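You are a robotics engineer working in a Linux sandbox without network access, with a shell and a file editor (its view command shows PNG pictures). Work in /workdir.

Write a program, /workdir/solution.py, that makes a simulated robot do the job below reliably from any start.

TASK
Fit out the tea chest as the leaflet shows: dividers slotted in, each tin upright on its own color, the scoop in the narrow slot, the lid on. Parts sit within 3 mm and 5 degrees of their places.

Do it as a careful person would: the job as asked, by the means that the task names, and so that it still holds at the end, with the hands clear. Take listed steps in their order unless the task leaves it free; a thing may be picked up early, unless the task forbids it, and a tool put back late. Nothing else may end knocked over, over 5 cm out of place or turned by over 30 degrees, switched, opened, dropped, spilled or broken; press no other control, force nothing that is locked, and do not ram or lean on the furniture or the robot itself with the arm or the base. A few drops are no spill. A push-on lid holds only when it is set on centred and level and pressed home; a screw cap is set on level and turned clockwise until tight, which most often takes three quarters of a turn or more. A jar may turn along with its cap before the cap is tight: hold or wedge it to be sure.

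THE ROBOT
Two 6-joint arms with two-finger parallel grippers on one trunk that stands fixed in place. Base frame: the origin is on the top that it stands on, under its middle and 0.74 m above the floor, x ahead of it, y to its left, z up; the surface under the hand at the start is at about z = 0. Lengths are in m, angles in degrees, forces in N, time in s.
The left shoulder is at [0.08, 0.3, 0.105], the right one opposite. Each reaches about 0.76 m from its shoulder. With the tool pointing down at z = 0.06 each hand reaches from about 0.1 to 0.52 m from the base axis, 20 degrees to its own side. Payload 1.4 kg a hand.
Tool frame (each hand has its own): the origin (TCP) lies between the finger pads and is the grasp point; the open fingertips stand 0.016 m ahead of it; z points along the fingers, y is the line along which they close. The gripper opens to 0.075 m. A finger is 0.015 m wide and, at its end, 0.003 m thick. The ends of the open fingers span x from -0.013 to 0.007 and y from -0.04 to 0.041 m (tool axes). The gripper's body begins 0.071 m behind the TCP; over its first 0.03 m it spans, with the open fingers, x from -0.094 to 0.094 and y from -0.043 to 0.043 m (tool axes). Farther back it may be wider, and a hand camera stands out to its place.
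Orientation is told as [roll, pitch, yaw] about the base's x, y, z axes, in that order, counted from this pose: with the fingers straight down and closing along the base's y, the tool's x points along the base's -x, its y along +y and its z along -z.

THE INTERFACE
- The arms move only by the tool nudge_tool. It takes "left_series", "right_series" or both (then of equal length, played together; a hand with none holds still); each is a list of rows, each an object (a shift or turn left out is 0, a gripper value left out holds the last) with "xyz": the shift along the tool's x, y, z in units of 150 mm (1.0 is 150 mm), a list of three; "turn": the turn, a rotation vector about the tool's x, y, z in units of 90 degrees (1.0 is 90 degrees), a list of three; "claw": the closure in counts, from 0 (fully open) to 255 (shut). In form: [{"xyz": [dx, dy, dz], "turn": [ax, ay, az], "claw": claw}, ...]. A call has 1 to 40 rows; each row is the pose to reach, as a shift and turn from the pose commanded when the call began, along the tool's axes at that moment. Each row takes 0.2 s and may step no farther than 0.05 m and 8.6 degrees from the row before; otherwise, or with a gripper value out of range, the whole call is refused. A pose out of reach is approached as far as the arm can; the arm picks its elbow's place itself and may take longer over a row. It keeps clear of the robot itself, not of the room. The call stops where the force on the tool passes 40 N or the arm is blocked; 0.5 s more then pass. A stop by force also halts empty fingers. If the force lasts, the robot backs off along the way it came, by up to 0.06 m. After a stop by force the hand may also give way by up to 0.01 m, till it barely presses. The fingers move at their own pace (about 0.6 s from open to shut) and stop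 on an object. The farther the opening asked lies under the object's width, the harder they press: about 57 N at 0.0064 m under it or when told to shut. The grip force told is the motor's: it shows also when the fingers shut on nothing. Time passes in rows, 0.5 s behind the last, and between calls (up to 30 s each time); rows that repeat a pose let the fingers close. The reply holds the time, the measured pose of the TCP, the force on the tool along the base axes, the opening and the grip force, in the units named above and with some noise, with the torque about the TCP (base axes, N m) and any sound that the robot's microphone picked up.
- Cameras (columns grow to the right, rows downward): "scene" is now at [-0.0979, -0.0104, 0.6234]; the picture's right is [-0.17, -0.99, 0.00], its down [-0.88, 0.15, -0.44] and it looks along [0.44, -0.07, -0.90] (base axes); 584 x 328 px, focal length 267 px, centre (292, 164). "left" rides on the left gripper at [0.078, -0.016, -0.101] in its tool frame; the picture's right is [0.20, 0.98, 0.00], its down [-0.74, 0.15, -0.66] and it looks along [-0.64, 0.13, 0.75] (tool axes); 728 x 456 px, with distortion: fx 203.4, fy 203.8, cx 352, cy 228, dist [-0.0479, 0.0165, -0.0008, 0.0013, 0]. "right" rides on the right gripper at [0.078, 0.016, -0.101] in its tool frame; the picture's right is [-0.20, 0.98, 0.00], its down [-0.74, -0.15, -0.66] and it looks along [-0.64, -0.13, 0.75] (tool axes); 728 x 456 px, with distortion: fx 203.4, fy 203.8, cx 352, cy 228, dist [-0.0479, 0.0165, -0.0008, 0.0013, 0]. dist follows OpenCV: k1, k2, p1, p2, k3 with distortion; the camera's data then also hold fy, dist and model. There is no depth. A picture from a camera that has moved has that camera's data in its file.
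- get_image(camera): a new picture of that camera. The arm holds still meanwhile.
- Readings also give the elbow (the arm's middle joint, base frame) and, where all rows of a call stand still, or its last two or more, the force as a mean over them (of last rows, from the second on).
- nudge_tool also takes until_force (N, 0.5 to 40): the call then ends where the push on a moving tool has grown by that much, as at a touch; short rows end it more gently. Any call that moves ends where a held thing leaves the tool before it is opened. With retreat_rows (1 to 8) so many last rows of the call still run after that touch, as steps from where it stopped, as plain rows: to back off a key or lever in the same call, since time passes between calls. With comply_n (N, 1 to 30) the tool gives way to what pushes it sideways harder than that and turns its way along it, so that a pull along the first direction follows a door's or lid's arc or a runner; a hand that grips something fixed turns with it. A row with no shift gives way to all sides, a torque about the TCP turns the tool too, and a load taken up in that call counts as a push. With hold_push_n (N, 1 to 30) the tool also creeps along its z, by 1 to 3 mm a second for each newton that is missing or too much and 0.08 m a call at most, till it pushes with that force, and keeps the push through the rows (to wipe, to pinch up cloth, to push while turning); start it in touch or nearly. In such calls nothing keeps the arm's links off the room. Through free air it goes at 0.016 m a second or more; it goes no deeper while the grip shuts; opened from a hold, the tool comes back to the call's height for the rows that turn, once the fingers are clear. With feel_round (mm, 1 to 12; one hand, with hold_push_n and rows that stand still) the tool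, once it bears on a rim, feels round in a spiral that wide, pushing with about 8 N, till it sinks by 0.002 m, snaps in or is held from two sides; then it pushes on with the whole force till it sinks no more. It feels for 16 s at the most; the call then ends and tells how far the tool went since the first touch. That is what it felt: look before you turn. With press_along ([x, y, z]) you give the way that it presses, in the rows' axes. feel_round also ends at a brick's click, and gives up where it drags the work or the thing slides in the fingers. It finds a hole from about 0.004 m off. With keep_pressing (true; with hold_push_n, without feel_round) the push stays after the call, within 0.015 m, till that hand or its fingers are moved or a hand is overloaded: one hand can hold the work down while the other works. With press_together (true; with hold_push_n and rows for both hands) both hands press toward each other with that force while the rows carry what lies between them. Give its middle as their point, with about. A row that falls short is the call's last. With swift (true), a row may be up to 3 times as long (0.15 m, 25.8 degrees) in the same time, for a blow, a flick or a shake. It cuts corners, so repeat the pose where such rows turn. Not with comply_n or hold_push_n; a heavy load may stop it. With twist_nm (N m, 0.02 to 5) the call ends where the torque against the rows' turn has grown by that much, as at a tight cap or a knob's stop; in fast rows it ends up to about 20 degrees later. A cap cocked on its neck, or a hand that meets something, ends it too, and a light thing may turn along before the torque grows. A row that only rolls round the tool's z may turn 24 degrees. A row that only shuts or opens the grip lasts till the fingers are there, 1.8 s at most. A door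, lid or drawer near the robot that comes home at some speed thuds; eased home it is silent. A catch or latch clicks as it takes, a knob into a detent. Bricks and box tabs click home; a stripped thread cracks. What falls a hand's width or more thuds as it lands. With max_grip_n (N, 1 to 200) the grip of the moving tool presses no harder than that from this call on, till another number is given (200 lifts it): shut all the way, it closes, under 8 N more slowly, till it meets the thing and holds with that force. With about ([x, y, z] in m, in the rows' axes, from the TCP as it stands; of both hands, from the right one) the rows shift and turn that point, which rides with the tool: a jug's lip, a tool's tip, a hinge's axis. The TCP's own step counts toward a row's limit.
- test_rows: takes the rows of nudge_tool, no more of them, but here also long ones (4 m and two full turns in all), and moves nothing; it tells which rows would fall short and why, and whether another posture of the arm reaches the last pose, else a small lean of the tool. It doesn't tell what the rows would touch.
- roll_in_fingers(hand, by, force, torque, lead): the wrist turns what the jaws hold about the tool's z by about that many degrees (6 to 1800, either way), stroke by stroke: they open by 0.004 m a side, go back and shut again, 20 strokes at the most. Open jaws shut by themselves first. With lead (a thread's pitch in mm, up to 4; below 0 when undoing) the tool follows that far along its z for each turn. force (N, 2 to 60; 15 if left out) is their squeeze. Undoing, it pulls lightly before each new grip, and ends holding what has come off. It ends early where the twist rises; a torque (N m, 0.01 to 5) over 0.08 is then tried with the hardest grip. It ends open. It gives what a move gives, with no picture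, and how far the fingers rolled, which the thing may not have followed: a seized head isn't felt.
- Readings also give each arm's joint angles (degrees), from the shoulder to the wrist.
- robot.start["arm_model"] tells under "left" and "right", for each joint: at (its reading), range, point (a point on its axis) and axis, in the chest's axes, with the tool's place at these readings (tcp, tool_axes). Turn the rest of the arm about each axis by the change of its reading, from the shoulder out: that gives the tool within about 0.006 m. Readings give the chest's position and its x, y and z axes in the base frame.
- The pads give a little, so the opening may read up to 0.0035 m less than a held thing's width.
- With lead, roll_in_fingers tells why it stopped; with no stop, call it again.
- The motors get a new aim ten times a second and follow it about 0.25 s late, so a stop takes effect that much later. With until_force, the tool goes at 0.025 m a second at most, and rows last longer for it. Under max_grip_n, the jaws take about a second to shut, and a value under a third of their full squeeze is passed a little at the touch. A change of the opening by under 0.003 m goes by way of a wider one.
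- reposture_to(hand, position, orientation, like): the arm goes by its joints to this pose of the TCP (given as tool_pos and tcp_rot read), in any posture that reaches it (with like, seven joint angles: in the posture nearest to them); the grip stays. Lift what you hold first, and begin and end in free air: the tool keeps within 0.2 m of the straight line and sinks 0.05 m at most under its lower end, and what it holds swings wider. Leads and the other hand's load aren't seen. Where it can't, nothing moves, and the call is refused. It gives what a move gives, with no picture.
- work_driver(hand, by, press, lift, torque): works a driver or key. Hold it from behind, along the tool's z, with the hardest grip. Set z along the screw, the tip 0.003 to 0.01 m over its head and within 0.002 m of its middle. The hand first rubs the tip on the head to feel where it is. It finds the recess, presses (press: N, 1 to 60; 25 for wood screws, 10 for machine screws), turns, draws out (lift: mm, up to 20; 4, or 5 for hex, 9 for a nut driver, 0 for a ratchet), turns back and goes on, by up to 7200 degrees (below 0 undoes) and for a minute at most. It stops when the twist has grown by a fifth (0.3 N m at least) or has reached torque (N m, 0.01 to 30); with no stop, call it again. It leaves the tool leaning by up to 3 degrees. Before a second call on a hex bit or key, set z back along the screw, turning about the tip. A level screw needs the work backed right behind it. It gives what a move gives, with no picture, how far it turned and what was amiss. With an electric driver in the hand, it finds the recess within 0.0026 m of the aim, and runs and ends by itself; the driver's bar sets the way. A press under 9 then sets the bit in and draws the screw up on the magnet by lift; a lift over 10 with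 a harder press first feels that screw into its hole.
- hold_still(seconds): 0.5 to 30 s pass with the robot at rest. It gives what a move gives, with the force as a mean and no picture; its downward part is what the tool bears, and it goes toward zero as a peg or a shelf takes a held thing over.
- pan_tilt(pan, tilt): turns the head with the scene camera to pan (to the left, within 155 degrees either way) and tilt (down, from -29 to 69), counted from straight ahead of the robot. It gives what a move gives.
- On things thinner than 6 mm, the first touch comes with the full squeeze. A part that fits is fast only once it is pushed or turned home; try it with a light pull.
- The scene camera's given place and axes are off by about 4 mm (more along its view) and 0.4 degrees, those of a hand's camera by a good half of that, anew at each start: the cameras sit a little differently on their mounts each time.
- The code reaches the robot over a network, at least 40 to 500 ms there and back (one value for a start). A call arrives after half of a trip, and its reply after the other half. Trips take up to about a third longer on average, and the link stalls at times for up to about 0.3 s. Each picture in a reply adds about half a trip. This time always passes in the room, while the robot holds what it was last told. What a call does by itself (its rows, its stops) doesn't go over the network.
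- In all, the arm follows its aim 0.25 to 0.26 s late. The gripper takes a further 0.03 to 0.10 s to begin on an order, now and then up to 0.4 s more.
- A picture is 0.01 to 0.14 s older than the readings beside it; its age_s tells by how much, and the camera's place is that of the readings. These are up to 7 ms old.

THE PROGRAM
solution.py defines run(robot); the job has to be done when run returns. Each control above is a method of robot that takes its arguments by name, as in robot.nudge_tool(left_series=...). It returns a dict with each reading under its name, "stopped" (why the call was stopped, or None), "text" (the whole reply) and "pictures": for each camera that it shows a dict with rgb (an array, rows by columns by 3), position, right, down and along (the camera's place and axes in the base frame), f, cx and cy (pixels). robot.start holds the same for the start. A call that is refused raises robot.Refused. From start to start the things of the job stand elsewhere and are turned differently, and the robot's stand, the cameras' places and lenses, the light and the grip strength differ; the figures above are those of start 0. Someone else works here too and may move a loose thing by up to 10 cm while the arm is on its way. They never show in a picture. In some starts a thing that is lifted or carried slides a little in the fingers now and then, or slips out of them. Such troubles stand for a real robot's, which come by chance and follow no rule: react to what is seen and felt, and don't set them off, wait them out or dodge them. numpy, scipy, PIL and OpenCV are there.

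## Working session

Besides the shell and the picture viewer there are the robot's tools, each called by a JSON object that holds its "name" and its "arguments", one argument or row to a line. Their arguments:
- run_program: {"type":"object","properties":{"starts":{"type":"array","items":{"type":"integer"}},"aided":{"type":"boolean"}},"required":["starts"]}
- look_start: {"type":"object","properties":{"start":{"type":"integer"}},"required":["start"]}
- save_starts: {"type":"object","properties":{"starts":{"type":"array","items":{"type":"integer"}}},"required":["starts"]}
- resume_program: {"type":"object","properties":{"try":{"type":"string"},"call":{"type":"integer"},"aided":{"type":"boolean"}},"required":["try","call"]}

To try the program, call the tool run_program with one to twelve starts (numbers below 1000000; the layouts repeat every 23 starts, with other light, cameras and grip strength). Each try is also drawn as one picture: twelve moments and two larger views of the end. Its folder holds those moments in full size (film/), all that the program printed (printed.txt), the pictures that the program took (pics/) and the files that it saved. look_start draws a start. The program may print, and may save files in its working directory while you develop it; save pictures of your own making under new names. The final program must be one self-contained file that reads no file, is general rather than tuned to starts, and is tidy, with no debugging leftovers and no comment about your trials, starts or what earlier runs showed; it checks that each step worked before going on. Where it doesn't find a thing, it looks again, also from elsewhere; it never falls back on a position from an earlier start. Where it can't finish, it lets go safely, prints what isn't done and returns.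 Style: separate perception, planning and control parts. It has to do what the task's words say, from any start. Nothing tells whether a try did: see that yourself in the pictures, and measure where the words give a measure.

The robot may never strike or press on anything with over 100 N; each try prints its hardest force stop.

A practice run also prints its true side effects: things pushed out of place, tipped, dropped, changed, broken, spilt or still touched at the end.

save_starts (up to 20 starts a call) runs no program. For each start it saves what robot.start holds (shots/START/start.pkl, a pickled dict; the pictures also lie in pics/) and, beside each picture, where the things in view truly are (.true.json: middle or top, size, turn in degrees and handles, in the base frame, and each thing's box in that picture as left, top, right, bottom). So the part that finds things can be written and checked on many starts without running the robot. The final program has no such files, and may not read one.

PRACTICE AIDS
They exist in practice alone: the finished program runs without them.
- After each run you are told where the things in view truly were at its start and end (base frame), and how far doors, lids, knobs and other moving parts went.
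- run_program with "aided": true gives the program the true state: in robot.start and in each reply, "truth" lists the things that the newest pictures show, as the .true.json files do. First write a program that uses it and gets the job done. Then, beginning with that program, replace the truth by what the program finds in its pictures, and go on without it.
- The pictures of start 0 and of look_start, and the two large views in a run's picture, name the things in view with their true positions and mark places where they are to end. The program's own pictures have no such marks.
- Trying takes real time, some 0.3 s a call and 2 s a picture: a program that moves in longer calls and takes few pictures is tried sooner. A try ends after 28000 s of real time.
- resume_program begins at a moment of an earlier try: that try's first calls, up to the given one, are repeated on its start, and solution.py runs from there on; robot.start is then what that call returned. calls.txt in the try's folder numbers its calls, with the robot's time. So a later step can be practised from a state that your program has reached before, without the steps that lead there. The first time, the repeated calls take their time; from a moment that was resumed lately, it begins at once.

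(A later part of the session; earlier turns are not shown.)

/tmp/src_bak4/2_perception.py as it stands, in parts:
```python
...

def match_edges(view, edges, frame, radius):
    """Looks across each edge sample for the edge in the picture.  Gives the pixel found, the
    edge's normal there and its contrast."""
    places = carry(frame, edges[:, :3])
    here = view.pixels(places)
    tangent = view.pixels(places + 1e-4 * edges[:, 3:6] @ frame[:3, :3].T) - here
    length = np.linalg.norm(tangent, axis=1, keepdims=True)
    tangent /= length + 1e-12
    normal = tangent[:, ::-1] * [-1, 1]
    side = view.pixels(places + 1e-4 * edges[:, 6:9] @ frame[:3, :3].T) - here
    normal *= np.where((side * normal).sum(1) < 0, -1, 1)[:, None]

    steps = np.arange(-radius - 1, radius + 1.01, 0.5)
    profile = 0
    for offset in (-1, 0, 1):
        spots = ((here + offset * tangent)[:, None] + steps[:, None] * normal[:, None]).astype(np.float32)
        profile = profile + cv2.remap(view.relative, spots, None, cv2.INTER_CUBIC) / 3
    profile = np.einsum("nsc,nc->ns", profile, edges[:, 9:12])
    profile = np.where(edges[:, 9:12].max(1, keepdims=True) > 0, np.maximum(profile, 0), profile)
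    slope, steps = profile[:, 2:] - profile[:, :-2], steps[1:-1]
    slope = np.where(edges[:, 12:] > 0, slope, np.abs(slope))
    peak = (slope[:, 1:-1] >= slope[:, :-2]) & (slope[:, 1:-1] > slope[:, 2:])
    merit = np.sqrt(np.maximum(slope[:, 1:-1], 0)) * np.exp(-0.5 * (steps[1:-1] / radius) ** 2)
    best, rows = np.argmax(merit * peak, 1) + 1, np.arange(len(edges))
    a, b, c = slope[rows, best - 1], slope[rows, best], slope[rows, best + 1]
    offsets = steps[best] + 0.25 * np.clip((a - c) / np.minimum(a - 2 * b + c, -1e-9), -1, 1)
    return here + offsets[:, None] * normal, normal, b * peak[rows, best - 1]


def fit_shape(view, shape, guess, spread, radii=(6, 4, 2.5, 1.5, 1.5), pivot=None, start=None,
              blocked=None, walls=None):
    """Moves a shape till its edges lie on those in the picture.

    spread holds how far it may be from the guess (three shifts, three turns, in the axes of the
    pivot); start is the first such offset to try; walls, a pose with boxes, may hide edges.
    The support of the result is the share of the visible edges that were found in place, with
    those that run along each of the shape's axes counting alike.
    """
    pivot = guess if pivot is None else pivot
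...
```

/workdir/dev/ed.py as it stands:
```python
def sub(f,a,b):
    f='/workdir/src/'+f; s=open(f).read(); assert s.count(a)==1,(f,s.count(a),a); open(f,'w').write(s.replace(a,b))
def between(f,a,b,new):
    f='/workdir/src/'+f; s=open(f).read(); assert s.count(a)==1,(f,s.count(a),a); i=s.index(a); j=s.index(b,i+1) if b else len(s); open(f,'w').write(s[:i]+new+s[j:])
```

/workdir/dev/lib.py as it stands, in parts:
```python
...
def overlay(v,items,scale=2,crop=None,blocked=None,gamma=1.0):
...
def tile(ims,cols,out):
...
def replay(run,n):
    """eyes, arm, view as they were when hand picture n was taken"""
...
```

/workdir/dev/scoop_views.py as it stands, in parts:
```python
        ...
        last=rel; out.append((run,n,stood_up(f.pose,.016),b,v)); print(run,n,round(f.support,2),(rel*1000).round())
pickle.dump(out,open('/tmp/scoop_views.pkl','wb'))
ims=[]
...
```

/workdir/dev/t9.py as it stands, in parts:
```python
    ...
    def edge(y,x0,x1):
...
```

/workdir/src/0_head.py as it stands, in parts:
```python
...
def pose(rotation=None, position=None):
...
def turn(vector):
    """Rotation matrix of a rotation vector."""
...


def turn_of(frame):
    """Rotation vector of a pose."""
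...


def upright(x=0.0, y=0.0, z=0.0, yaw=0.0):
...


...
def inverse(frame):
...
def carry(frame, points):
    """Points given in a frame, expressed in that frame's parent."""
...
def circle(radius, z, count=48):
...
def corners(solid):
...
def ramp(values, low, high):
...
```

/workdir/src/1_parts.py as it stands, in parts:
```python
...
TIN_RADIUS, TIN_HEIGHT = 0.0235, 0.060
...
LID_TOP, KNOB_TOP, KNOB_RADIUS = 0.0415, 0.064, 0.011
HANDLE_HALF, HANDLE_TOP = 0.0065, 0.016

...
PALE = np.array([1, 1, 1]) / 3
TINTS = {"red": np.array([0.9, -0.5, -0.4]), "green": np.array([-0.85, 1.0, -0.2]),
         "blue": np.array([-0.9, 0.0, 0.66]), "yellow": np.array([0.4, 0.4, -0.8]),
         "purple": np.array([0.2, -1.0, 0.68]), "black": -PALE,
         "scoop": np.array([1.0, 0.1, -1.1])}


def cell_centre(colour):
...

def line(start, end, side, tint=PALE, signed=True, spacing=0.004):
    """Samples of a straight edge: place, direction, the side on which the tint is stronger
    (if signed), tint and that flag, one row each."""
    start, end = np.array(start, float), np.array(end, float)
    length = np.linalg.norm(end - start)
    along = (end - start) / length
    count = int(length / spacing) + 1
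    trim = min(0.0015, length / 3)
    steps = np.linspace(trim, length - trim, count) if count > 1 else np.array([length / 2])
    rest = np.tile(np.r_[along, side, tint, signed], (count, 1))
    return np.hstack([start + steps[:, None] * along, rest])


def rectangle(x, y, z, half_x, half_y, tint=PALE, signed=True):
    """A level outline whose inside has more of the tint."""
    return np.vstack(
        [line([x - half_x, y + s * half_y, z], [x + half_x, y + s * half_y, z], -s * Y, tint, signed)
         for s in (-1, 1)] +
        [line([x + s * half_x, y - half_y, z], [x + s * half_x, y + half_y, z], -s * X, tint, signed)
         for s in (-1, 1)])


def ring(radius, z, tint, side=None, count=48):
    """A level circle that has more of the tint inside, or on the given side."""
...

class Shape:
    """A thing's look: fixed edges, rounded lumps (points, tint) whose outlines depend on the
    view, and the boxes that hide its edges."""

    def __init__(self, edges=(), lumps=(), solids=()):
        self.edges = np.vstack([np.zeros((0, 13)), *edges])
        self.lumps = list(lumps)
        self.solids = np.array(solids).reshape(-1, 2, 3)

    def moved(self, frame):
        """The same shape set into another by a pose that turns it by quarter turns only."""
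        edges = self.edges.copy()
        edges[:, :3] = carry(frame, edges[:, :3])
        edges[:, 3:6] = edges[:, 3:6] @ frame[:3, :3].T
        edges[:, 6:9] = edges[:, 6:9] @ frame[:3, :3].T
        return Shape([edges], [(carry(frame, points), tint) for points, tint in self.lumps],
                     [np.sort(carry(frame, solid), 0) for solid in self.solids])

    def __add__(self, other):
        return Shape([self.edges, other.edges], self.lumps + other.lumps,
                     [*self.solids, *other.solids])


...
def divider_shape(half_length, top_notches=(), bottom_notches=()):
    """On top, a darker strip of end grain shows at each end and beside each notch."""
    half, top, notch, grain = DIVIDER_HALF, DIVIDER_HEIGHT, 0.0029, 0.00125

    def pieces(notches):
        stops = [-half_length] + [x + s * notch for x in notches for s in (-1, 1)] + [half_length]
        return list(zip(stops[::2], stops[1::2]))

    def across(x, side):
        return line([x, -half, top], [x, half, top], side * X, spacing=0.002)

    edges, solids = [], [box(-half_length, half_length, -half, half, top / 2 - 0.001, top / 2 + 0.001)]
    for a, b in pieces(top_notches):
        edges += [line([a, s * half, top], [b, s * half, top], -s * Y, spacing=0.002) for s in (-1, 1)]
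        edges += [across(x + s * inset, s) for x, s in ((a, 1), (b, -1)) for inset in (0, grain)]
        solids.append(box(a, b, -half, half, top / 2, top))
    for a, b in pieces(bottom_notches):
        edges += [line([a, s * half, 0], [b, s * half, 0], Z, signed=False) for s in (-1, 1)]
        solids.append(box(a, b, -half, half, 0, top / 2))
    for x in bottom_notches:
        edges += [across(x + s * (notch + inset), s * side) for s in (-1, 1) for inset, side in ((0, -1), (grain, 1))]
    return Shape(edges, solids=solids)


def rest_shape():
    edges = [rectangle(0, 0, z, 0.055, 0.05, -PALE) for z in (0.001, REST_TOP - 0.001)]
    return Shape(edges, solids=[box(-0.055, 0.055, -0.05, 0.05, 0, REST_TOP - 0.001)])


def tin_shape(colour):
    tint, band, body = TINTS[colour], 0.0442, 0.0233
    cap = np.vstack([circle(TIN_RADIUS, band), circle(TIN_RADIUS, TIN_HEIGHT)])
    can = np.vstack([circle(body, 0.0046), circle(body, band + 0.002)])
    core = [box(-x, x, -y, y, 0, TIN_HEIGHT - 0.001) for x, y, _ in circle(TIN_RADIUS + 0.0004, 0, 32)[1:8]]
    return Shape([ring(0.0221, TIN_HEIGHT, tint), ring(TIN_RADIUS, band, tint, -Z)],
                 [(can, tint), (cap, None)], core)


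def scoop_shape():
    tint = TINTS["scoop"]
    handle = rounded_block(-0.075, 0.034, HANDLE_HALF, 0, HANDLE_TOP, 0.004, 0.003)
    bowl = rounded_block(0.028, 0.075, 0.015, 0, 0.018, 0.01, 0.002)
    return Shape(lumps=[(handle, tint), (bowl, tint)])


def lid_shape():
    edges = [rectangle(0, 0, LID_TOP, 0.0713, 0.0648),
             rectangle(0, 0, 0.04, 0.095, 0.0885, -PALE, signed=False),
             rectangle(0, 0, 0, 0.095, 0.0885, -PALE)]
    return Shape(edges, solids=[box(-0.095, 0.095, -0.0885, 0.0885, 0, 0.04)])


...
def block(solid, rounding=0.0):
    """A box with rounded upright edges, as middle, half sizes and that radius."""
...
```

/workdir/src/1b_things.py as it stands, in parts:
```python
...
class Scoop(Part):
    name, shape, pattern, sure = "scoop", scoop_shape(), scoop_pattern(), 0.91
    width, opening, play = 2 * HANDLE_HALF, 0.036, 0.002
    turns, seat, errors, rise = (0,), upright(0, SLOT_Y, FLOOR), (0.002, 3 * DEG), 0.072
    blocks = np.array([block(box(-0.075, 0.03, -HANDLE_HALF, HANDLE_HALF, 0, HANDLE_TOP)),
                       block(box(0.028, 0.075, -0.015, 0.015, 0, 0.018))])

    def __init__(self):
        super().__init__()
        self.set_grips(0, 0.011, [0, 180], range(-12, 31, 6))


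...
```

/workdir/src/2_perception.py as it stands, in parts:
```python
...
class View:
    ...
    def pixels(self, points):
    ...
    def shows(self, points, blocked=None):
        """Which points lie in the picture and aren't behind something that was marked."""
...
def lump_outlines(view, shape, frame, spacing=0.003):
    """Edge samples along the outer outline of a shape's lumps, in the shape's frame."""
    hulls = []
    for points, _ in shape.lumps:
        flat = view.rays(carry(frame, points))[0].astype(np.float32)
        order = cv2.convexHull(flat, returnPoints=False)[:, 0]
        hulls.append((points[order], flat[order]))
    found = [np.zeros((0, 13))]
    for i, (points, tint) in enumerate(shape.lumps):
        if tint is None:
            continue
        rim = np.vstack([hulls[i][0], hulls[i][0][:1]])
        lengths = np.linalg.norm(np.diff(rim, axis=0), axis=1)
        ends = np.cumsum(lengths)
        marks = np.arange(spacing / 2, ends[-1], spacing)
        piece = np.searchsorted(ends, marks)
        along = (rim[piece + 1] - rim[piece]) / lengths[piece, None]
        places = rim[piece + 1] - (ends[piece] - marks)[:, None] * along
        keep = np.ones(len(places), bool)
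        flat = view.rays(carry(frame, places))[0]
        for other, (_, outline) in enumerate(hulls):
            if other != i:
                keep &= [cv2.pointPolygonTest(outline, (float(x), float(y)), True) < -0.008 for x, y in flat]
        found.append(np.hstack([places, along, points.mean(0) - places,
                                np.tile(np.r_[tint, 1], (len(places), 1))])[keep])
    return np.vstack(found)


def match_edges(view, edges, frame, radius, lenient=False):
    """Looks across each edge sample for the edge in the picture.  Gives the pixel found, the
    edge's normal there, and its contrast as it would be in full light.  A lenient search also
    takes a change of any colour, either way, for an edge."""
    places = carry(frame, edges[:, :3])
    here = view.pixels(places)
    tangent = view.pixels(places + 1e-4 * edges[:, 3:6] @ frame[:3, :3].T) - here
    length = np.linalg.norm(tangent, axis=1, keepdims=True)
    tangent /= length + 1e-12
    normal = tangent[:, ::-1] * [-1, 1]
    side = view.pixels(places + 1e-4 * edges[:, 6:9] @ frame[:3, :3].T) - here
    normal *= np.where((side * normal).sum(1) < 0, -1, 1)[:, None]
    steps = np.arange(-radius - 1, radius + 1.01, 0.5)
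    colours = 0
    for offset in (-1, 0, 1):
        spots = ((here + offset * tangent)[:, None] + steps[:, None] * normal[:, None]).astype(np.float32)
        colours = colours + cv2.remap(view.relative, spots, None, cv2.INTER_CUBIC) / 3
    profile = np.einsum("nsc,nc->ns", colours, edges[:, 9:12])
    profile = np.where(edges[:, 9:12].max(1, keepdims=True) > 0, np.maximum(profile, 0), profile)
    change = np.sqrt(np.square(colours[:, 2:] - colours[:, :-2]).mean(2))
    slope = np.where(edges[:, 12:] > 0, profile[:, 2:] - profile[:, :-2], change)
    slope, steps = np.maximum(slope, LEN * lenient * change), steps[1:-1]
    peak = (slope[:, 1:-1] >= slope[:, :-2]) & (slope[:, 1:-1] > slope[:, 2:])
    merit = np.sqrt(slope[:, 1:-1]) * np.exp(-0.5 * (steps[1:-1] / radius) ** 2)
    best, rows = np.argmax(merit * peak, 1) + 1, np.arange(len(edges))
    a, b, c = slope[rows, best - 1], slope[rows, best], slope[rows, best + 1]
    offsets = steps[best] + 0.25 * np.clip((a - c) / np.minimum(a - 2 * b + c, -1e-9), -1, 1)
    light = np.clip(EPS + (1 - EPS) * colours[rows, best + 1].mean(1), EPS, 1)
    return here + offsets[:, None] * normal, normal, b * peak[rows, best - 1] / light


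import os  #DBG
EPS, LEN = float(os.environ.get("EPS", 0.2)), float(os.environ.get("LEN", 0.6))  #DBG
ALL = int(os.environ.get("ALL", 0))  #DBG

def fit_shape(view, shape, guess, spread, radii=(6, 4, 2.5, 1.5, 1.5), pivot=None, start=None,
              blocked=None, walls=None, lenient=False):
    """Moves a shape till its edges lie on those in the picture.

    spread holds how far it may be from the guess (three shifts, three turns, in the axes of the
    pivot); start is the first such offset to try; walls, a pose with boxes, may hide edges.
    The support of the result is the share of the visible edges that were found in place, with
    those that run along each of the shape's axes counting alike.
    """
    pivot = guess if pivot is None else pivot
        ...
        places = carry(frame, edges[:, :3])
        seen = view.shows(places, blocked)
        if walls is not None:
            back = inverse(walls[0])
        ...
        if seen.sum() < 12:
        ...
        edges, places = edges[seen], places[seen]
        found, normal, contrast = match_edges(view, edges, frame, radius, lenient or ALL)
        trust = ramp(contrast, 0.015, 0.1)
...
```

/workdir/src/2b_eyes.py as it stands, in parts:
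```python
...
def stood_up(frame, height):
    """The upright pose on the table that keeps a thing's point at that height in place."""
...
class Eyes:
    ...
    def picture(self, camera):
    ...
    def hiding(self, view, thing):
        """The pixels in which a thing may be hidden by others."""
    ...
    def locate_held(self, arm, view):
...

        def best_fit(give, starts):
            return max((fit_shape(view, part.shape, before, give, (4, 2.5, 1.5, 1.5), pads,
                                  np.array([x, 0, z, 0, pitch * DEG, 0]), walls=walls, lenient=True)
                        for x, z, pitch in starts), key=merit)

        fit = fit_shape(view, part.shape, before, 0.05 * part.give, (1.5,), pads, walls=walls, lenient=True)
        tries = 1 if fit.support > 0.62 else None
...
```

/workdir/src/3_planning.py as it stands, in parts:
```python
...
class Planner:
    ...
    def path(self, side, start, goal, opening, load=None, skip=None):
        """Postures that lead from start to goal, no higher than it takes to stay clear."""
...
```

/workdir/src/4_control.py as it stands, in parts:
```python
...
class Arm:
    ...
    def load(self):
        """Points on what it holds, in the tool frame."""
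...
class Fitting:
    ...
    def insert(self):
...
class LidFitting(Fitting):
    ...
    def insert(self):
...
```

View /workdir/view/a.png

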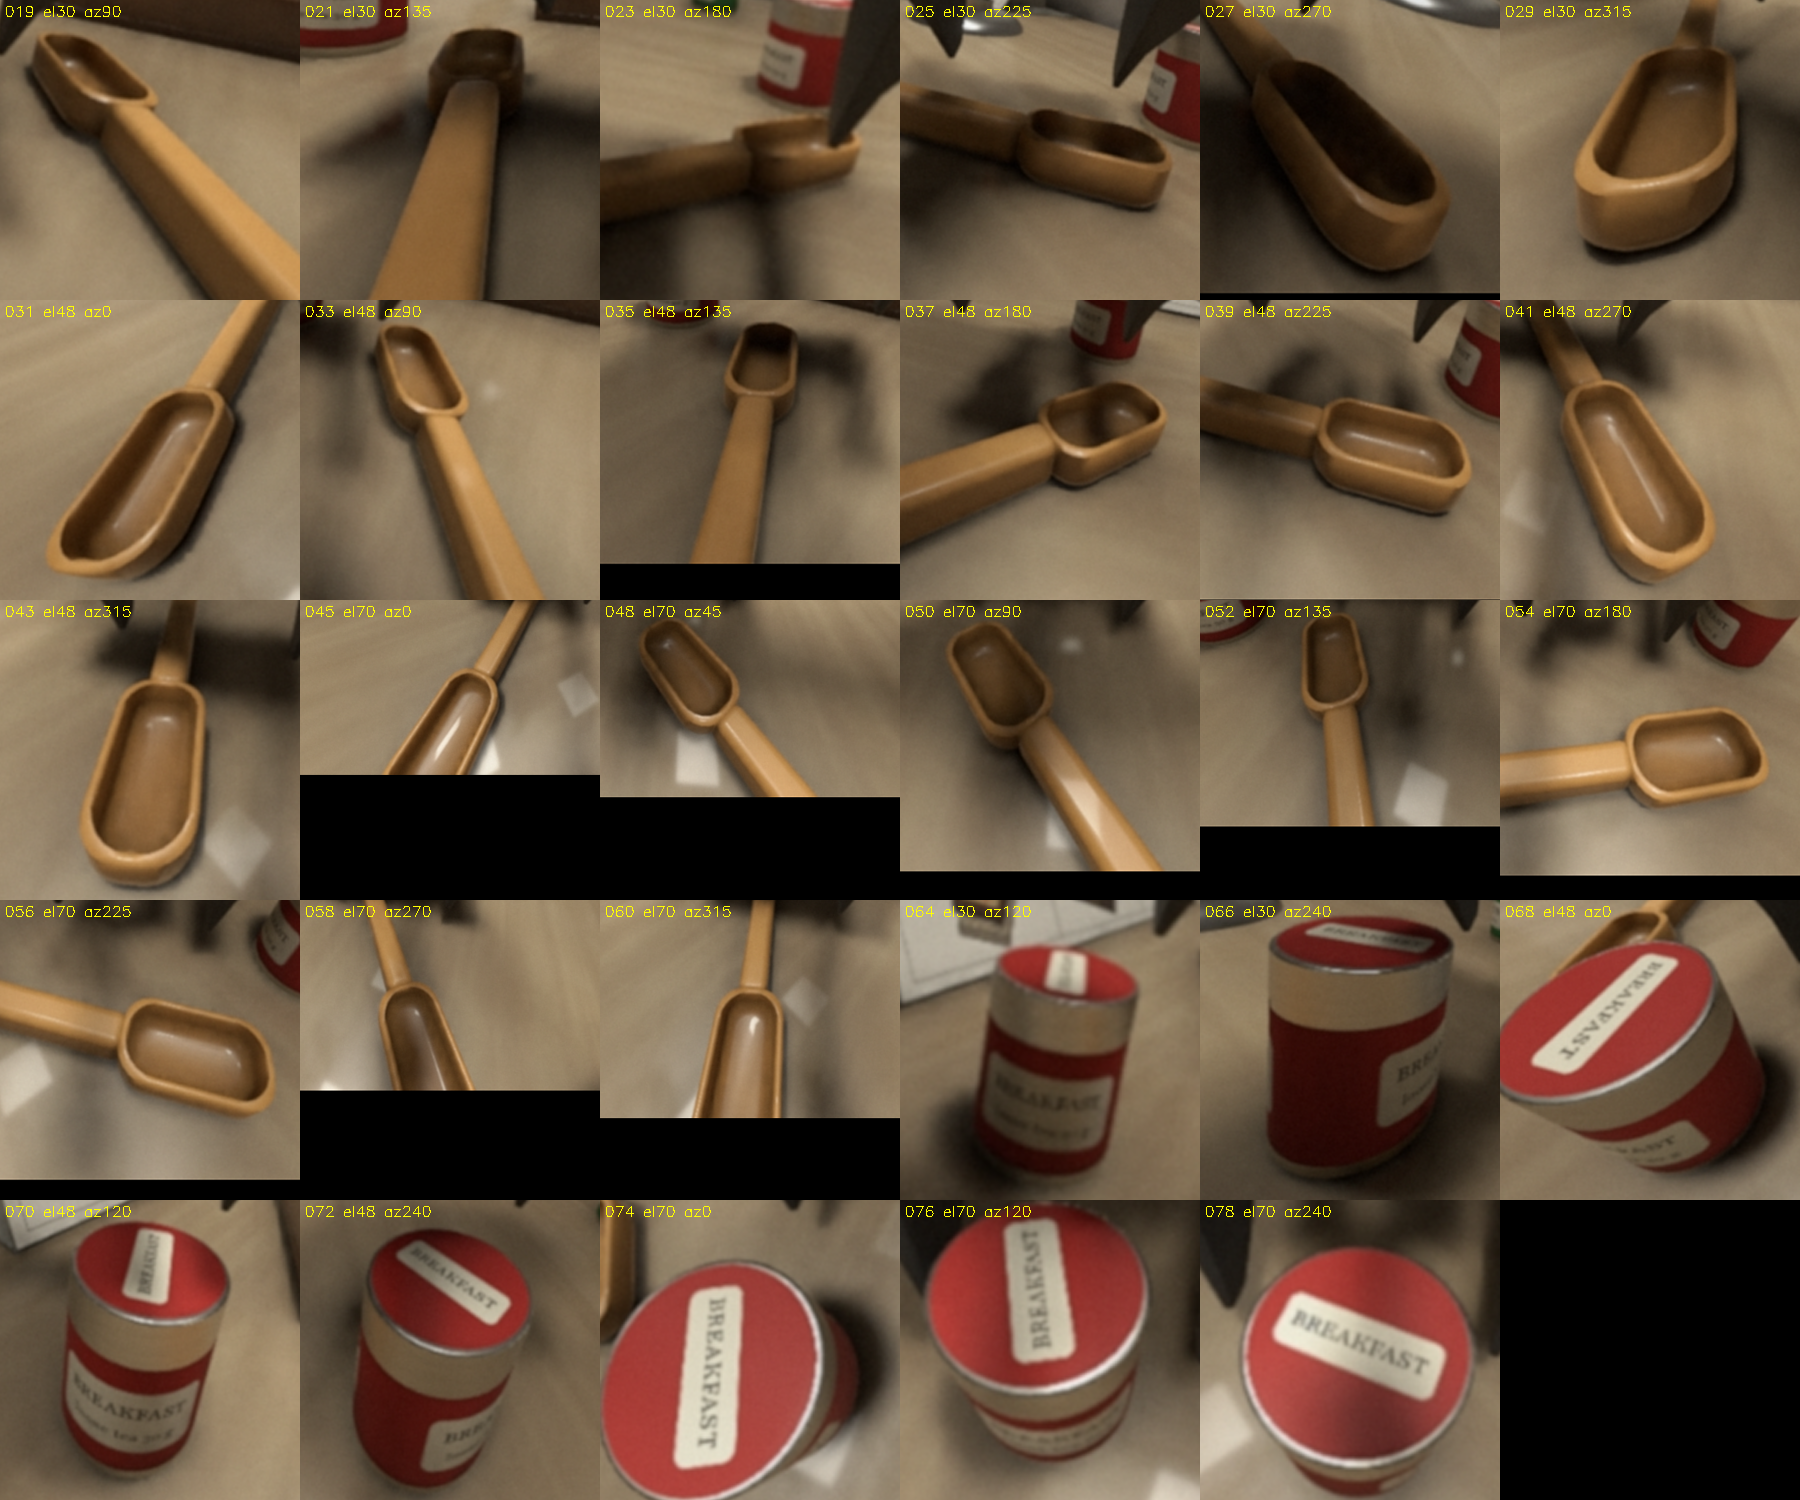

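```bash
cd /workdir; python - <<'E'
import sys; sys.path.insert(0,'dev')
from ed import *
between('1_parts.py','def line(start','def rectangle(','''def line(start, end, side, tint=PALE, leniency=0.0, spacing=0.004):
    """Samples of a straight edge, one row each: place, direction, the side on which the tint is
    stronger, the tint, and how much any other change of colour counts as well."""
    start, end = np.array(start, float), np.array(end, float)
    length = np.linalg.norm(end - start)
    along = (end - start) / length
    count = int(length / spacing) + 1
    trim = min(0.0015, length / 3)
    steps = np.linspace(trim, length - trim, count) if count > 1 else np.array([length / 2])
    rest = np.tile(np.r_[along, side, tint, leniency], (count, 1))
    return np.hstack([start + steps[:, None] * along, rest])


''')
between('1_parts.py','def rectangle(','class Shape:','''def rectangle(x, y, z, half_x, half_y, tint=PALE, leniency=0.0):
    """A level outline whose inside has more of the tint."""
    return np.vstack(
        [line([x - half_x, y + s * half_y, z], [x + half_x, y + s * half_y, z], -s * Y, tint, leniency)
         for s in (-1, 1)] +
        [line([x + s * half_x, y - half_y, z], [x + s * half_x, y + half_y, z], -s * X, tint, leniency)
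         for s in (-1, 1)])


def loop(points, tint, side=None, spacing=0.003):
    """A level, closed curve that has more of the tint inside, or on the given side."""
    points = np.vstack([points, points[:1]])
    ends = np.r_[0, np.cumsum(np.linalg.norm(np.diff(points, axis=0), axis=1))]
    marks = np.linspace(0, ends[-1], round(ends[-1] / spacing), endpoint=False)
    places = np.column_stack([np.interp(marks, ends, column) for column in points.T])
    along = np.roll(places, -1, 0) - np.roll(places, 1, 0)
    along /= np.linalg.norm(along, axis=1, keepdims=True)
    sides = np.cross(Z, along) if side is None else np.tile(side, (len(places), 1))
    return np.hstack([places, along, sides, np.tile(np.r_[tint, 0], (len(places), 1))])


def oval(x0, x1, half_y, z, corner):
    """Points round a level rectangle with round corners."""
    rim = carry(upright(yaw=np.pi / 32), circle(corner, z, 32))
    rim[:, 0] += np.where(rim[:, 0] > 0, x1 - corner, x0 + corner)
    rim[:, 1] += np.where(rim[:, 1] > 0, half_y - corner, corner - half_y)
    return rim


def rounded_block(x0, x1, half_y, height, corner, bevels):
    """Points on a block with round corners and softened lower and upper edges."""
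    rims = []
    for angle in np.linspace(0, np.pi / 2, 4):
        for bevel, face, way in zip(bevels, (0, height), (1, -1)):
            inset, rise = bevel * (1 - np.sin(angle)), bevel * (1 - np.cos(angle))
            rims.append(oval(x0 + inset, x1 - inset, half_y - inset, face + way * rise, corner - inset))
    return np.vstack(rims)


''')
sub('1_parts.py','''    def across(x, side):
        return line([x, -half, top], [x, half, top], side * X, spacing=0.002)
''','''    def across(x, side):
        return line([x, -half, top], [x, half, top], side * X, PALE, IN_SHADOW, 0.002)
''')
sub('1_parts.py','''[b, s * half, top], -s * Y, spacing=0.002) for s in (-1, 1)]''','''[b, s * half, top], -s * Y, PALE, IN_SHADOW, 0.002) for s in (-1, 1)]''')
sub('1_parts.py','''[b, s * half, 0], Z, signed=False)''','''[b, s * half, 0], Z, leniency=1)''')
sub('1_parts.py','''0.095, 0.0885, -PALE, signed=False)''','''0.095, 0.0885, leniency=1)''')
sub('1_parts.py','''0.055, 0.05, -PALE) for z''','''0.055, 0.05, -PALE, IN_SHADOW) for z''')
sub('1_parts.py','''[ring(0.0221, TIN_HEIGHT, tint), ring(TIN_RADIUS, band, tint, -Z)]''','''[loop(circle(0.0221, TIN_HEIGHT), tint), loop(circle(TIN_RADIUS, band), tint, -Z)]''')
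sub('1_parts.py','''         "scoop": np.array([1.0, 0.1, -1.1])}
''','''         "scoop": np.array([1.0, 0.1, -1.1])}
IN_SHADOW = 0.6      # leniency for edges that a shadow can turn from light to dark
''')
between('1_parts.py','def scoop_shape():','def lid_shape():','''def scoop_shape(p=None):
    p = np.array([14, 15, 9, 4, 1, 6.5, 16, 4, 3, 3, 17, 72, 12.5, 17.5, 7, 75, -75]) / 1000 if p is None else p
    tint = TINTS["scoop"]
    bowl = rounded_block(p[0], p[15], p[1], 0.018, p[2], p[3:5])
    handle = rounded_block(p[16], p[0] + 0.004, p[5], p[6], p[7], p[8:10])
    return Shape([loop(oval(p[10], p[11], p[12], p[13], p[14]), -PALE)], [(handle, tint), (bowl, tint)])


''')
sub('2_perception.py','np.tile(np.r_[tint, 1], (len(places), 1))])[keep])','np.tile(np.r_[tint, 0], (len(places), 1))])[keep])')
sub('2_perception.py','''def match_edges(view, edges, frame, radius, lenient=False):
    """Looks across each edge sample for the edge in the picture.  Gives the pixel found, the
    edge's normal there, and its contrast as it would be in full light.  A lenient search also
    takes a change of any colour, either way, for an edge."""''','''def match_edges(view, edges, frame, radius):
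    """Looks across each edge sample for the edge in the picture.  Gives the pixel found, the
    edge's normal there, and its contrast as it would be in full light."""''')
sub('2_perception.py','''    slope = np.where(edges[:, 12:] > 0, profile[:, 2:] - profile[:, :-2], change)
    slope, steps = np.maximum(slope, LEN * lenient * change), steps[1:-1]
''','''    slope, steps = np.maximum(profile[:, 2:] - profile[:, :-2], edges[:, 12:] * change), steps[1:-1]
''')
sub('2_perception.py','np.clip(EPS + (1 - EPS) * colours[rows, best + 1].mean(1), EPS, 1)','0.2 + 0.8 * ramp(colours[rows, best + 1].mean(1), 0, 1)')
between('2_perception.py','import os  #DBG','def fit_shape(','')
sub('2_perception.py',', walls=None, lenient=False):',', walls=None):')
sub('2_perception.py','radius, lenient or ALL)','radius)')
sub('2b_eyes.py','''0]), walls=walls, lenient=True)''','''0]), walls=walls)''')
sub('2b_eyes.py','''pads, walls=walls, lenient=True)''','''pads, walls=walls)''')
E
grep -n "signed\|ring(" src/*.py
cat > dev/cal_scoop.py <<'E'
from lib import *
import re
V=[]
for name,n in re.findall(r'VIEW (.+) (\d+) \d+ \d+ ',open('/workdir/runs/028_start4/trace.txt').read()):
    if name=='scoop': eyes,arm,v=replay('028',int(n)); s=eyes.workplace.scoop; V.append([v,s.pose,eyes.hiding(v,s)])
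old=pickle.load(open('/tmp/scoop_views.pkl','rb'))
for k in (0,1,3,5,16,17,18,19,20,21,22): V.append([old[k][4],old[k][2],old[k][3]])
p=np.array([14, 15, 9, 4, 1, 6.5, 16, 4, 3, 3, 17, 72, 12.5, 17.5, 7, 75, -75])/1000; p0=p.copy()
sig=np.array([9,.3,3,2,1,.5,3,2,1,1,9,3,2,1,3,.1,.1])/1000
def samples(v,sh,T,spacing=.003):
    return np.vstack([sh.edges,lump_outlines(v,sh,T,spacing)])
SP=np.array([.006,.006,.003,1.5*DEG,1.5*DEG,3*DEG])
for c in V:
    v,T,b=c; sh=scoop_shape(p)
    f=max((fit_shape(v,sh,T@upright(x,y),SP,(8,6,4,2.5),blocked=b) for x in (-.008,0,.008) for y in (-.008,0,.008)),key=merit); c[1]=stood_up(f.pose,.016); c.append(f.pose)
for it,rad in enumerate((5,4,3,3,2,2,1.5,1.5)):
    sh=scoop_shape(p); H=np.diag(1/sig**2); g=(p-p0)/sig**2; sups=[]
    for c in V:
        v,G,b,T=c; e=inverse(G)@T
        f=fit_shape(v,sh,G,SP,(rad,rad,min(rad,2)),blocked=b,start=np.r_[e[:3,3],turn_of(e)]); T=c[3]=f.pose; sups.append(f.support)
        E=samples(v,sh,T); E=E[v.shows(carry(T,E[:,:3]),b)]; fo,no,con=match_edges(v,E,T,rad); u=v.pixels(carry(T,E[:,:3])); r=((u-fo)*no).sum(1)
        w=ramp(con,.02,.1)/(1+(r/(.4*rad))**2)**2/.5**2
        Jp=[((v.pixels(carry(T@pose(turn(d[3:]),d[:3]),E[:,:3]))-u)*no).sum(1)/1e-5 for d in 1e-5*np.eye(6)]
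        Js=[]
        for k in range(len(p)):
            q=p.copy(); q[k]+=2e-4; s2=scoop_shape(q); F=np.vstack([loop(oval(q[10],q[11],q[12],q[13],q[14]),-PALE,spacing=.0004),lump_outlines(v,s2,T,.0004)]); uf=v.pixels(carry(T,F[:,:3]))
            j=np.linalg.norm(u[:,None]-uf,axis=2).argmin(1); Js.append(np.clip(((uf[j]-u)*no).sum(1),-1,1)/2e-4)
        Jp,Js=np.array(Jp).T,np.array(Js).T; A=Jp.T@(Jp*w[:,None])+np.diag(1/SP**2); B=Jp.T@(Js*w[:,None]); e=inverse(G)@T
        H+=Js.T@(Js*w[:,None])-B.T@np.linalg.solve(A,B); g=g+Js.T@(w*r)-B.T@np.linalg.solve(A,Jp.T@(w*r)+np.r_[e[:3,3],turn_of(e)]/SP**2)
    p=p-np.linalg.solve(H,g); p[8:10]=np.clip(p[8:10],.0005,p[7]); p[3:5]=np.clip(p[3:5],.0003,p[2]); print((p*1000).round(1).tolist(),np.percentile(sups,[10,50]).round(2),flush=True)
print('z',[round(c[3][2,3]*1000,1) for c in V]); print('pitch',[round(turn_of(inverse(c[1])@c[3])[1]/DEG,1) for c in V])
ims=[]
for v,G,b,T in V[:21:2]+V[21:28]:
    im=overlay(v,[(scoop_shape(p),T)],3,(150,150),b); ims.append(cv2.resize(im,(300,300),interpolation=cv2.INTER_AREA))
tile(ims,6,'/workdir/view/a.png')
E
cd dev; time python cal_scoop.py
```

```text
[14.3, 15.0, 11.1, 6.3, 0.6, 6.3, 16.6, 2.9, 2.9, 0.7, 17.3, 72.2, 12.3, 18.1, 9.2, 74.8, -75.1] [0.43 0.55]
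[15.2, 15.0, 11.8, 6.9, 0.5, 6.3, 16.5, 2.7, 2.7, 0.5, 17.8, 72.5, 12.3, 18.2, 10.3, 74.9, -75.1] [0.53 0.65]
[15.9, 15.0, 12.1, 7.2, 0.5, 6.3, 16.6, 2.6, 2.6, 0.5, 18.4, 72.7, 12.3, 18.2, 10.8, 74.9, -75.1] [0.54 0.71]
[16.5, 15.0, 12.2, 7.6, 0.3, 6.3, 16.7, 2.7, 2.7, 0.5, 18.9, 72.6, 12.3, 18.4, 10.9, 74.9, -75.1] [0.58 0.75]
[16.7, 15.0, 12.2, 7.9, 0.3, 6.3, 16.7, 2.6, 2.6, 0.5, 19.1, 72.7, 12.3, 18.5, 11.0, 74.9, -75.1] [0.61 0.78]
[16.8, 15.0, 12.3, 8.1, 0.3, 6.3, 16.7, 2.6, 2.6, 0.5, 19.3, 72.7, 12.3, 18.5, 11.0, 75.0, -75.1] [0.63 0.78]
[16.9, 15.0, 12.4, 8.3, 0.3, 6.3, 16.7, 2.6, 2.6, 0.5, 19.4, 72.8, 12.3, 18.5, 11.0, 75.0, -75.0] [0.62 0.76]
[16.9, 15.0, 12.4, 8.5, 0.3, 6.3, 16.8, 2.6, 2.6, 0.5, 19.4, 72.8, 12.3, 18.5, 11.0, 75.0, -75.0] [0.63 0.76]
z [np.float64(-5.1), np.float64(-3.9), np.float64(-6.2), np.float64(-2.2), np.float64(0.9), np.float64(0.8), np.float64(-2.1), np.float64(-2.2), np.float64(-1.0), np.float64(-3.4), np.float64(-3.3), np.float64(-2.4), np.float64(-1.8), np.float64(-1.2), np.float64(2.9), np.float64(-1.1), np.float64(4.8), np.float64(-5.7), np.float64(0.5), np.float64(-3.5), np.float64(-2.9), np.float64(1.9), np.float64(1.1), np.float64(0.3), np.float64(-1.1), np.float64(3.4), np.float64(2.0), np.float64(5.0), np.float64(2.7), np.float64(0.4), np.float64(3.3), np.float64(1.0)]
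pitch [np.float64(3.5), np.float64(3.7), np.float64(3.1), np.float64(4.1), np.float64(3.4), np.float64(1.8), np.float64(1.6), np.float64(1.7), np.float64(4.1), np.float64(2.4), np.float64(5.6), np.float64(3.4), np.float64(2.0), np.float64(1.3), np.float64(2.1), np.float64(0.1), np.float64(5.6), np.float64(-1.4), np.float64(3.5), np.float64(2.9), np.float64(2.4), np.float64(-1.4), np.float64(-1.2), np.float64(-1.9), np.float64(-1.9), np.float64(-1.2), np.float64(-0.7), np.float64(0.1), np.float64(-0.3), np.float64(0.9), np.float64(0.3), np.float64(3.7)]
real	1m2.595s
user	1m1.156s
sys	0m1.149s
```

View /workdir/view/a.png

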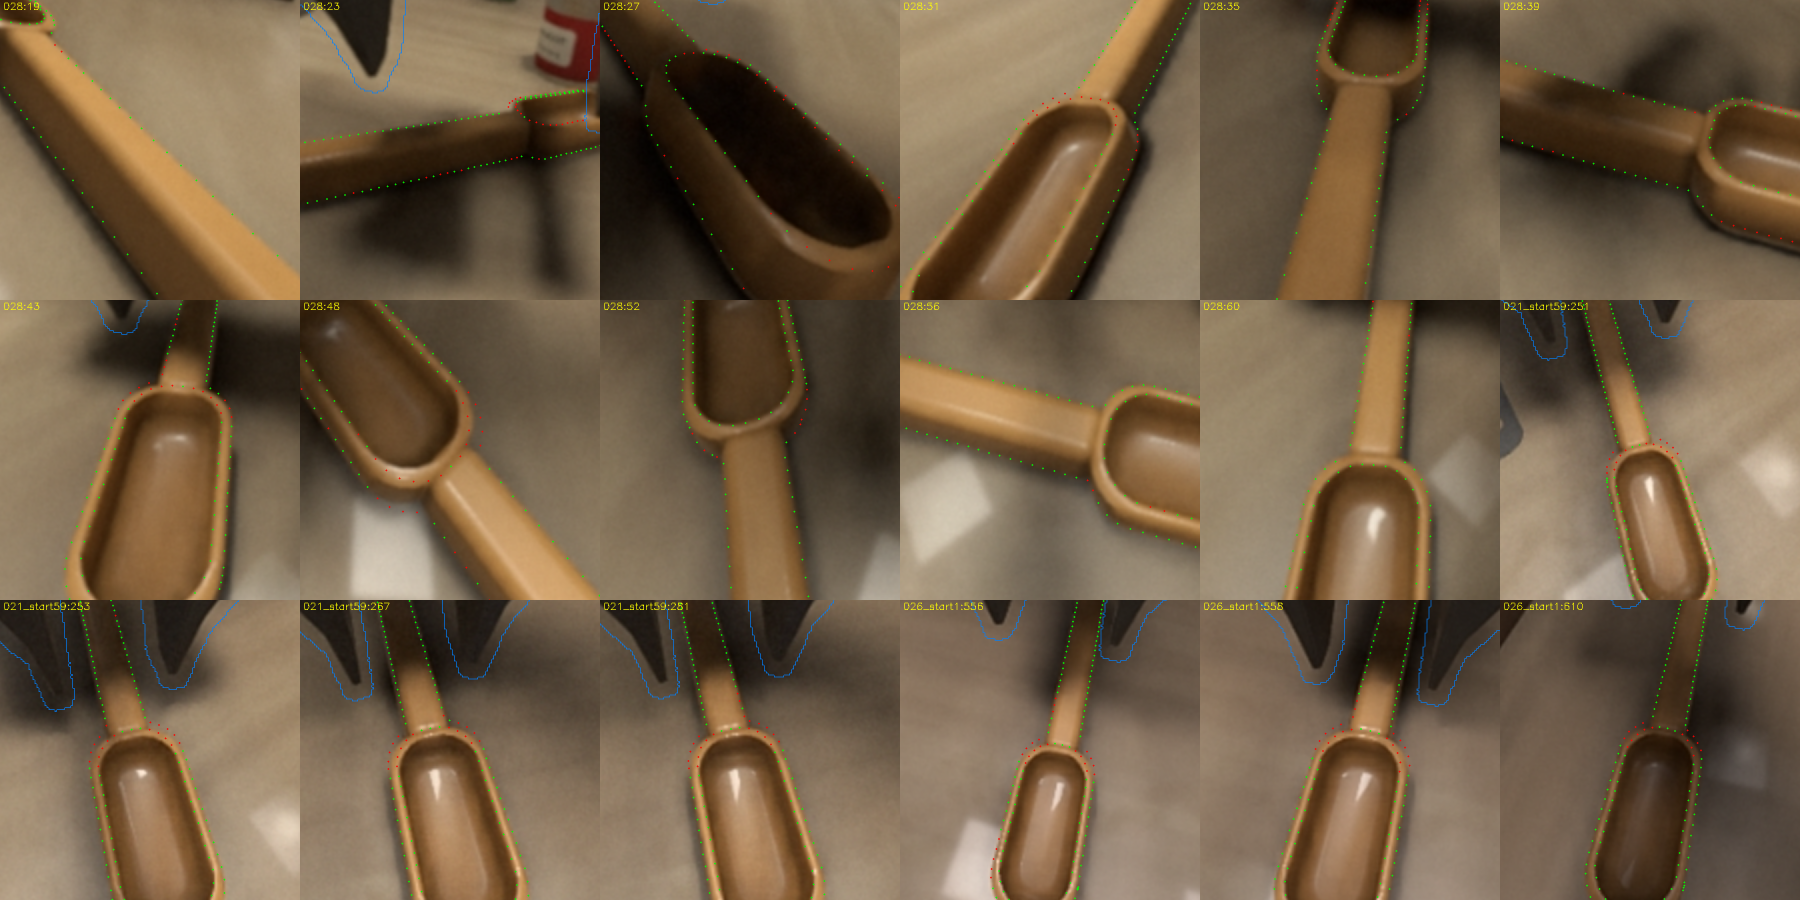

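```bash
cd /workdir/dev; sed -i 's/^p=np.array(\[14.*\])\/1000;/p=np.array([20, 15, 12, 6, 1, 6.4, 16.5, 3, 2.5, 1.5, 22.5, 72.6, 12.4, 18, 10, 75, -75])\/1000;/; s/SP=np.array(\[.006,.006,.003,1.5\*DEG,1.5\*DEG/SP=np.array([.006,.006,.005,2.5*DEG,2.5*DEG/; s/round(c\[3\]\[2,3\]\*1000,1)/round(float(c[3][2,3])*1000,1)/; s/round(turn_of(inverse(c\[1\])@c\[3\])\[1\]\/DEG,1)/round(float(turn_of(inverse(c[1])@c[3])[1])\/DEG,1)/; s/(5,4,3,3,2,2,1.5,1.5)/(4,4,3,3,3,2,2,2,1.5,1.5)/' cal_scoop.py; python cal_scoop.py | tail -6
```

```text
[18.9, 15.1, 12.5, 8.5, 0.3, 6.5, 16.9, 3.2, 3.2, 0.5, 21.6, 72.5, 12.4, 18.6, 10.9, 75.0, -75.0] [0.75 0.9 ]
[18.9, 15.1, 12.5, 8.5, 0.3, 6.5, 17.0, 3.3, 3.3, 0.5, 21.6, 72.6, 12.4, 18.5, 11.0, 75.0, -75.0] [0.75 0.91]
[18.9, 15.1, 12.5, 8.5, 0.3, 6.5, 17.0, 3.4, 3.4, 0.5, 21.6, 72.6, 12.5, 18.5, 10.9, 75.0, -75.0] [0.76 0.9 ]
[18.9, 15.1, 12.5, 8.5, 0.3, 6.5, 17.1, 3.5, 3.5, 0.5, 21.6, 72.6, 12.5, 18.6, 10.9, 75.0, -75.0] [0.75 0.9 ]
z [-5.0, -4.6, -6.9, -2.2, 0.3, 1.8, -2.6, -3.0, -2.3, -4.7, -2.6, -3.4, -2.0, -4.7, 2.7, 0.4, 2.1, -1.2, -1.5, -5.1, -4.6, 0.6, -0.1, -1.0, -2.3, 1.6, 0.7, 3.9, 2.3, -1.8, 0.2, 1.5]
pitch [2.6, 2.8, 2.6, 3.6, 2.9, 3.4, 1.6, 2.5, 2.8, 2.5, 3.4, 2.8, 2.7, 1.9, 3.2, 2.2, 2.7, 3.0, 3.0, 2.3, 1.9, -0.8, -0.6, -1.3, -1.2, 0.1, -0.1, 0.7, 0.4, -0.1, -0.1, 0.9]
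```

View /workdir/view/a.png

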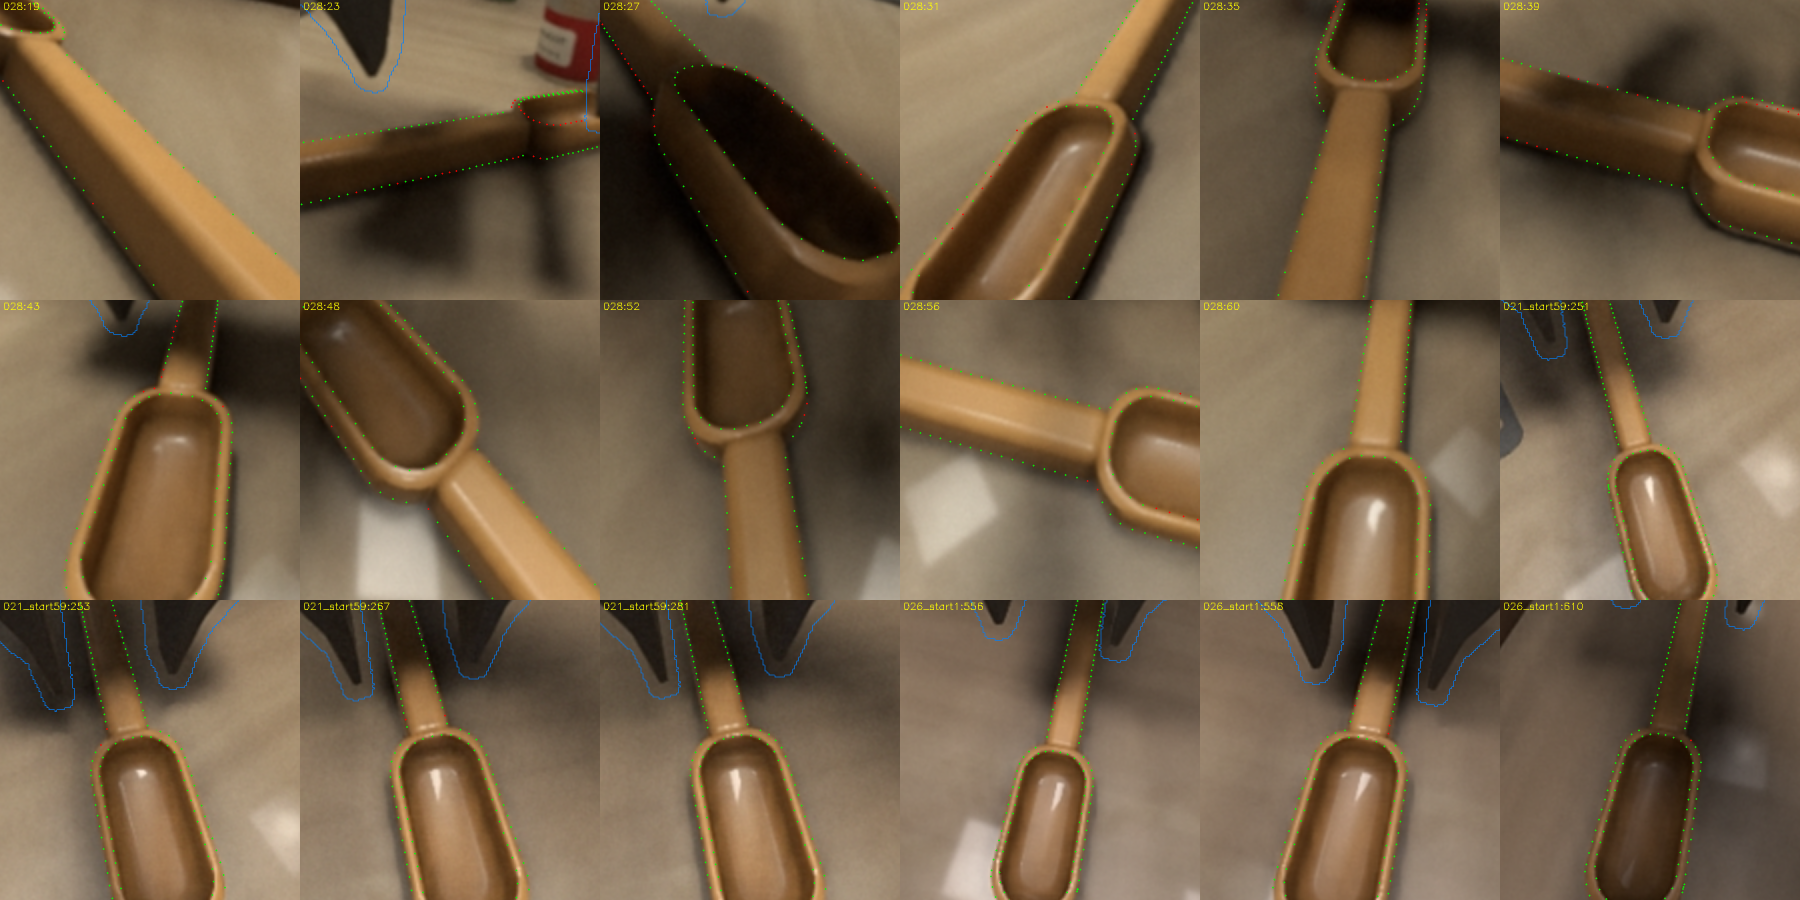

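```bash
cd /workdir; python - <<'E'
import sys; sys.path.insert(0,'dev')
from ed import *
between('1_parts.py','def scoop_shape(p=None):','def lid_shape():','''def scoop_shape():
    tint = TINTS["scoop"]
    handle = rounded_block(-0.075, BOWL + 0.004, HANDLE_HALF, HANDLE_TOP, 0.0035, (0.003, 0.0007))
    bowl = rounded_block(BOWL, 0.075, 0.015, 0.018, 0.0125, (0.0085, 0.0003))
    return Shape([loop(oval(BOWL + 0.0026, 0.0726, 0.0125, 0.0184, 0.011), -PALE)], [(handle, tint), (bowl, tint)])


''')
sub('1_parts.py','HANDLE_HALF, HANDLE_TOP = 0.0065, 0.016','HANDLE_HALF, HANDLE_TOP, BOWL = 0.0065, 0.017, 0.019      # the scoop\'s bowl begins at that x')
sub('1b_things.py','''    blocks = np.array([block(box(-0.075, 0.03, -HANDLE_HALF, HANDLE_HALF, 0, HANDLE_TOP)),
                       block(box(0.028, 0.075, -0.015, 0.015, 0, 0.018))])''','''    blocks = np.array([block(box(-0.075, BOWL, -HANDLE_HALF, HANDLE_HALF, 0, HANDLE_TOP)),
                       block(box(BOWL, 0.075, -0.015, 0.015, 0, 0.018))])''')
E
cat dev/t8.py
```

```text
from lib import *
import time
class A: pass
for d in sorted(glob.glob('/workdir/runs/009_*')+glob.glob('/workdir/runs/010_*')):
    i=int(d.split('start')[1])%23; vs=run_views(d)
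    truth=Workplace(); fill_truth(truth,all_things(i))
    w=Workplace(); e=Eyes.__new__(Eyes); e.workplace=w; e.arms={}
    for s,h in((1,'left'),(-1,'right')):
        a=A(); a.linkage=Linkage(s); a.joints=a.linkage.posture(read_pose(vs[0].state,h)); a.width=.075; a.part=None; e.arms[s]=a
    for v in vs: e.block_robot(v)
    e.find_leaflets(vs[0]); out=[]
    for th,tr in zip([w.chest,w.lid,w.rest,*w.tins,w.scoop],[truth.chest,truth.lid,truth.rest,*truth.tins,truth.scoop]):
        g=b=0; gs=[]
        for v in vs:
            pk=e.sightings(v,th,count=6)
            def ok(T):
                per={Lid:np.pi/2,Tin:1e-6}.get(type(th),2*np.pi); dy=yaw_of(T)-yaw_of(tr.pose)
                return np.linalg.norm(T[:2,3]-tr.pose[:2,3])<0.03 and abs((dy+per/2)%per-per/2)<0.3
            gs.append(max([s for s,T in pk if ok(T)],default=0)); b=max([b]+[s for s,T in pk if not ok(T) and (isinstance(th,(Rest,Scoop)) or np.linalg.norm(T[:2,3]-tr.pose[:2,3])>.03)])
        th.move_to(tr.pose); out.append(f'{th.name[:3]} {100*gs[0]:3.0f},{100*max(gs):3.0f}/{100*b:2.0f}')
    print(f'{i:2d}',' '.join(out),flush=True)
```

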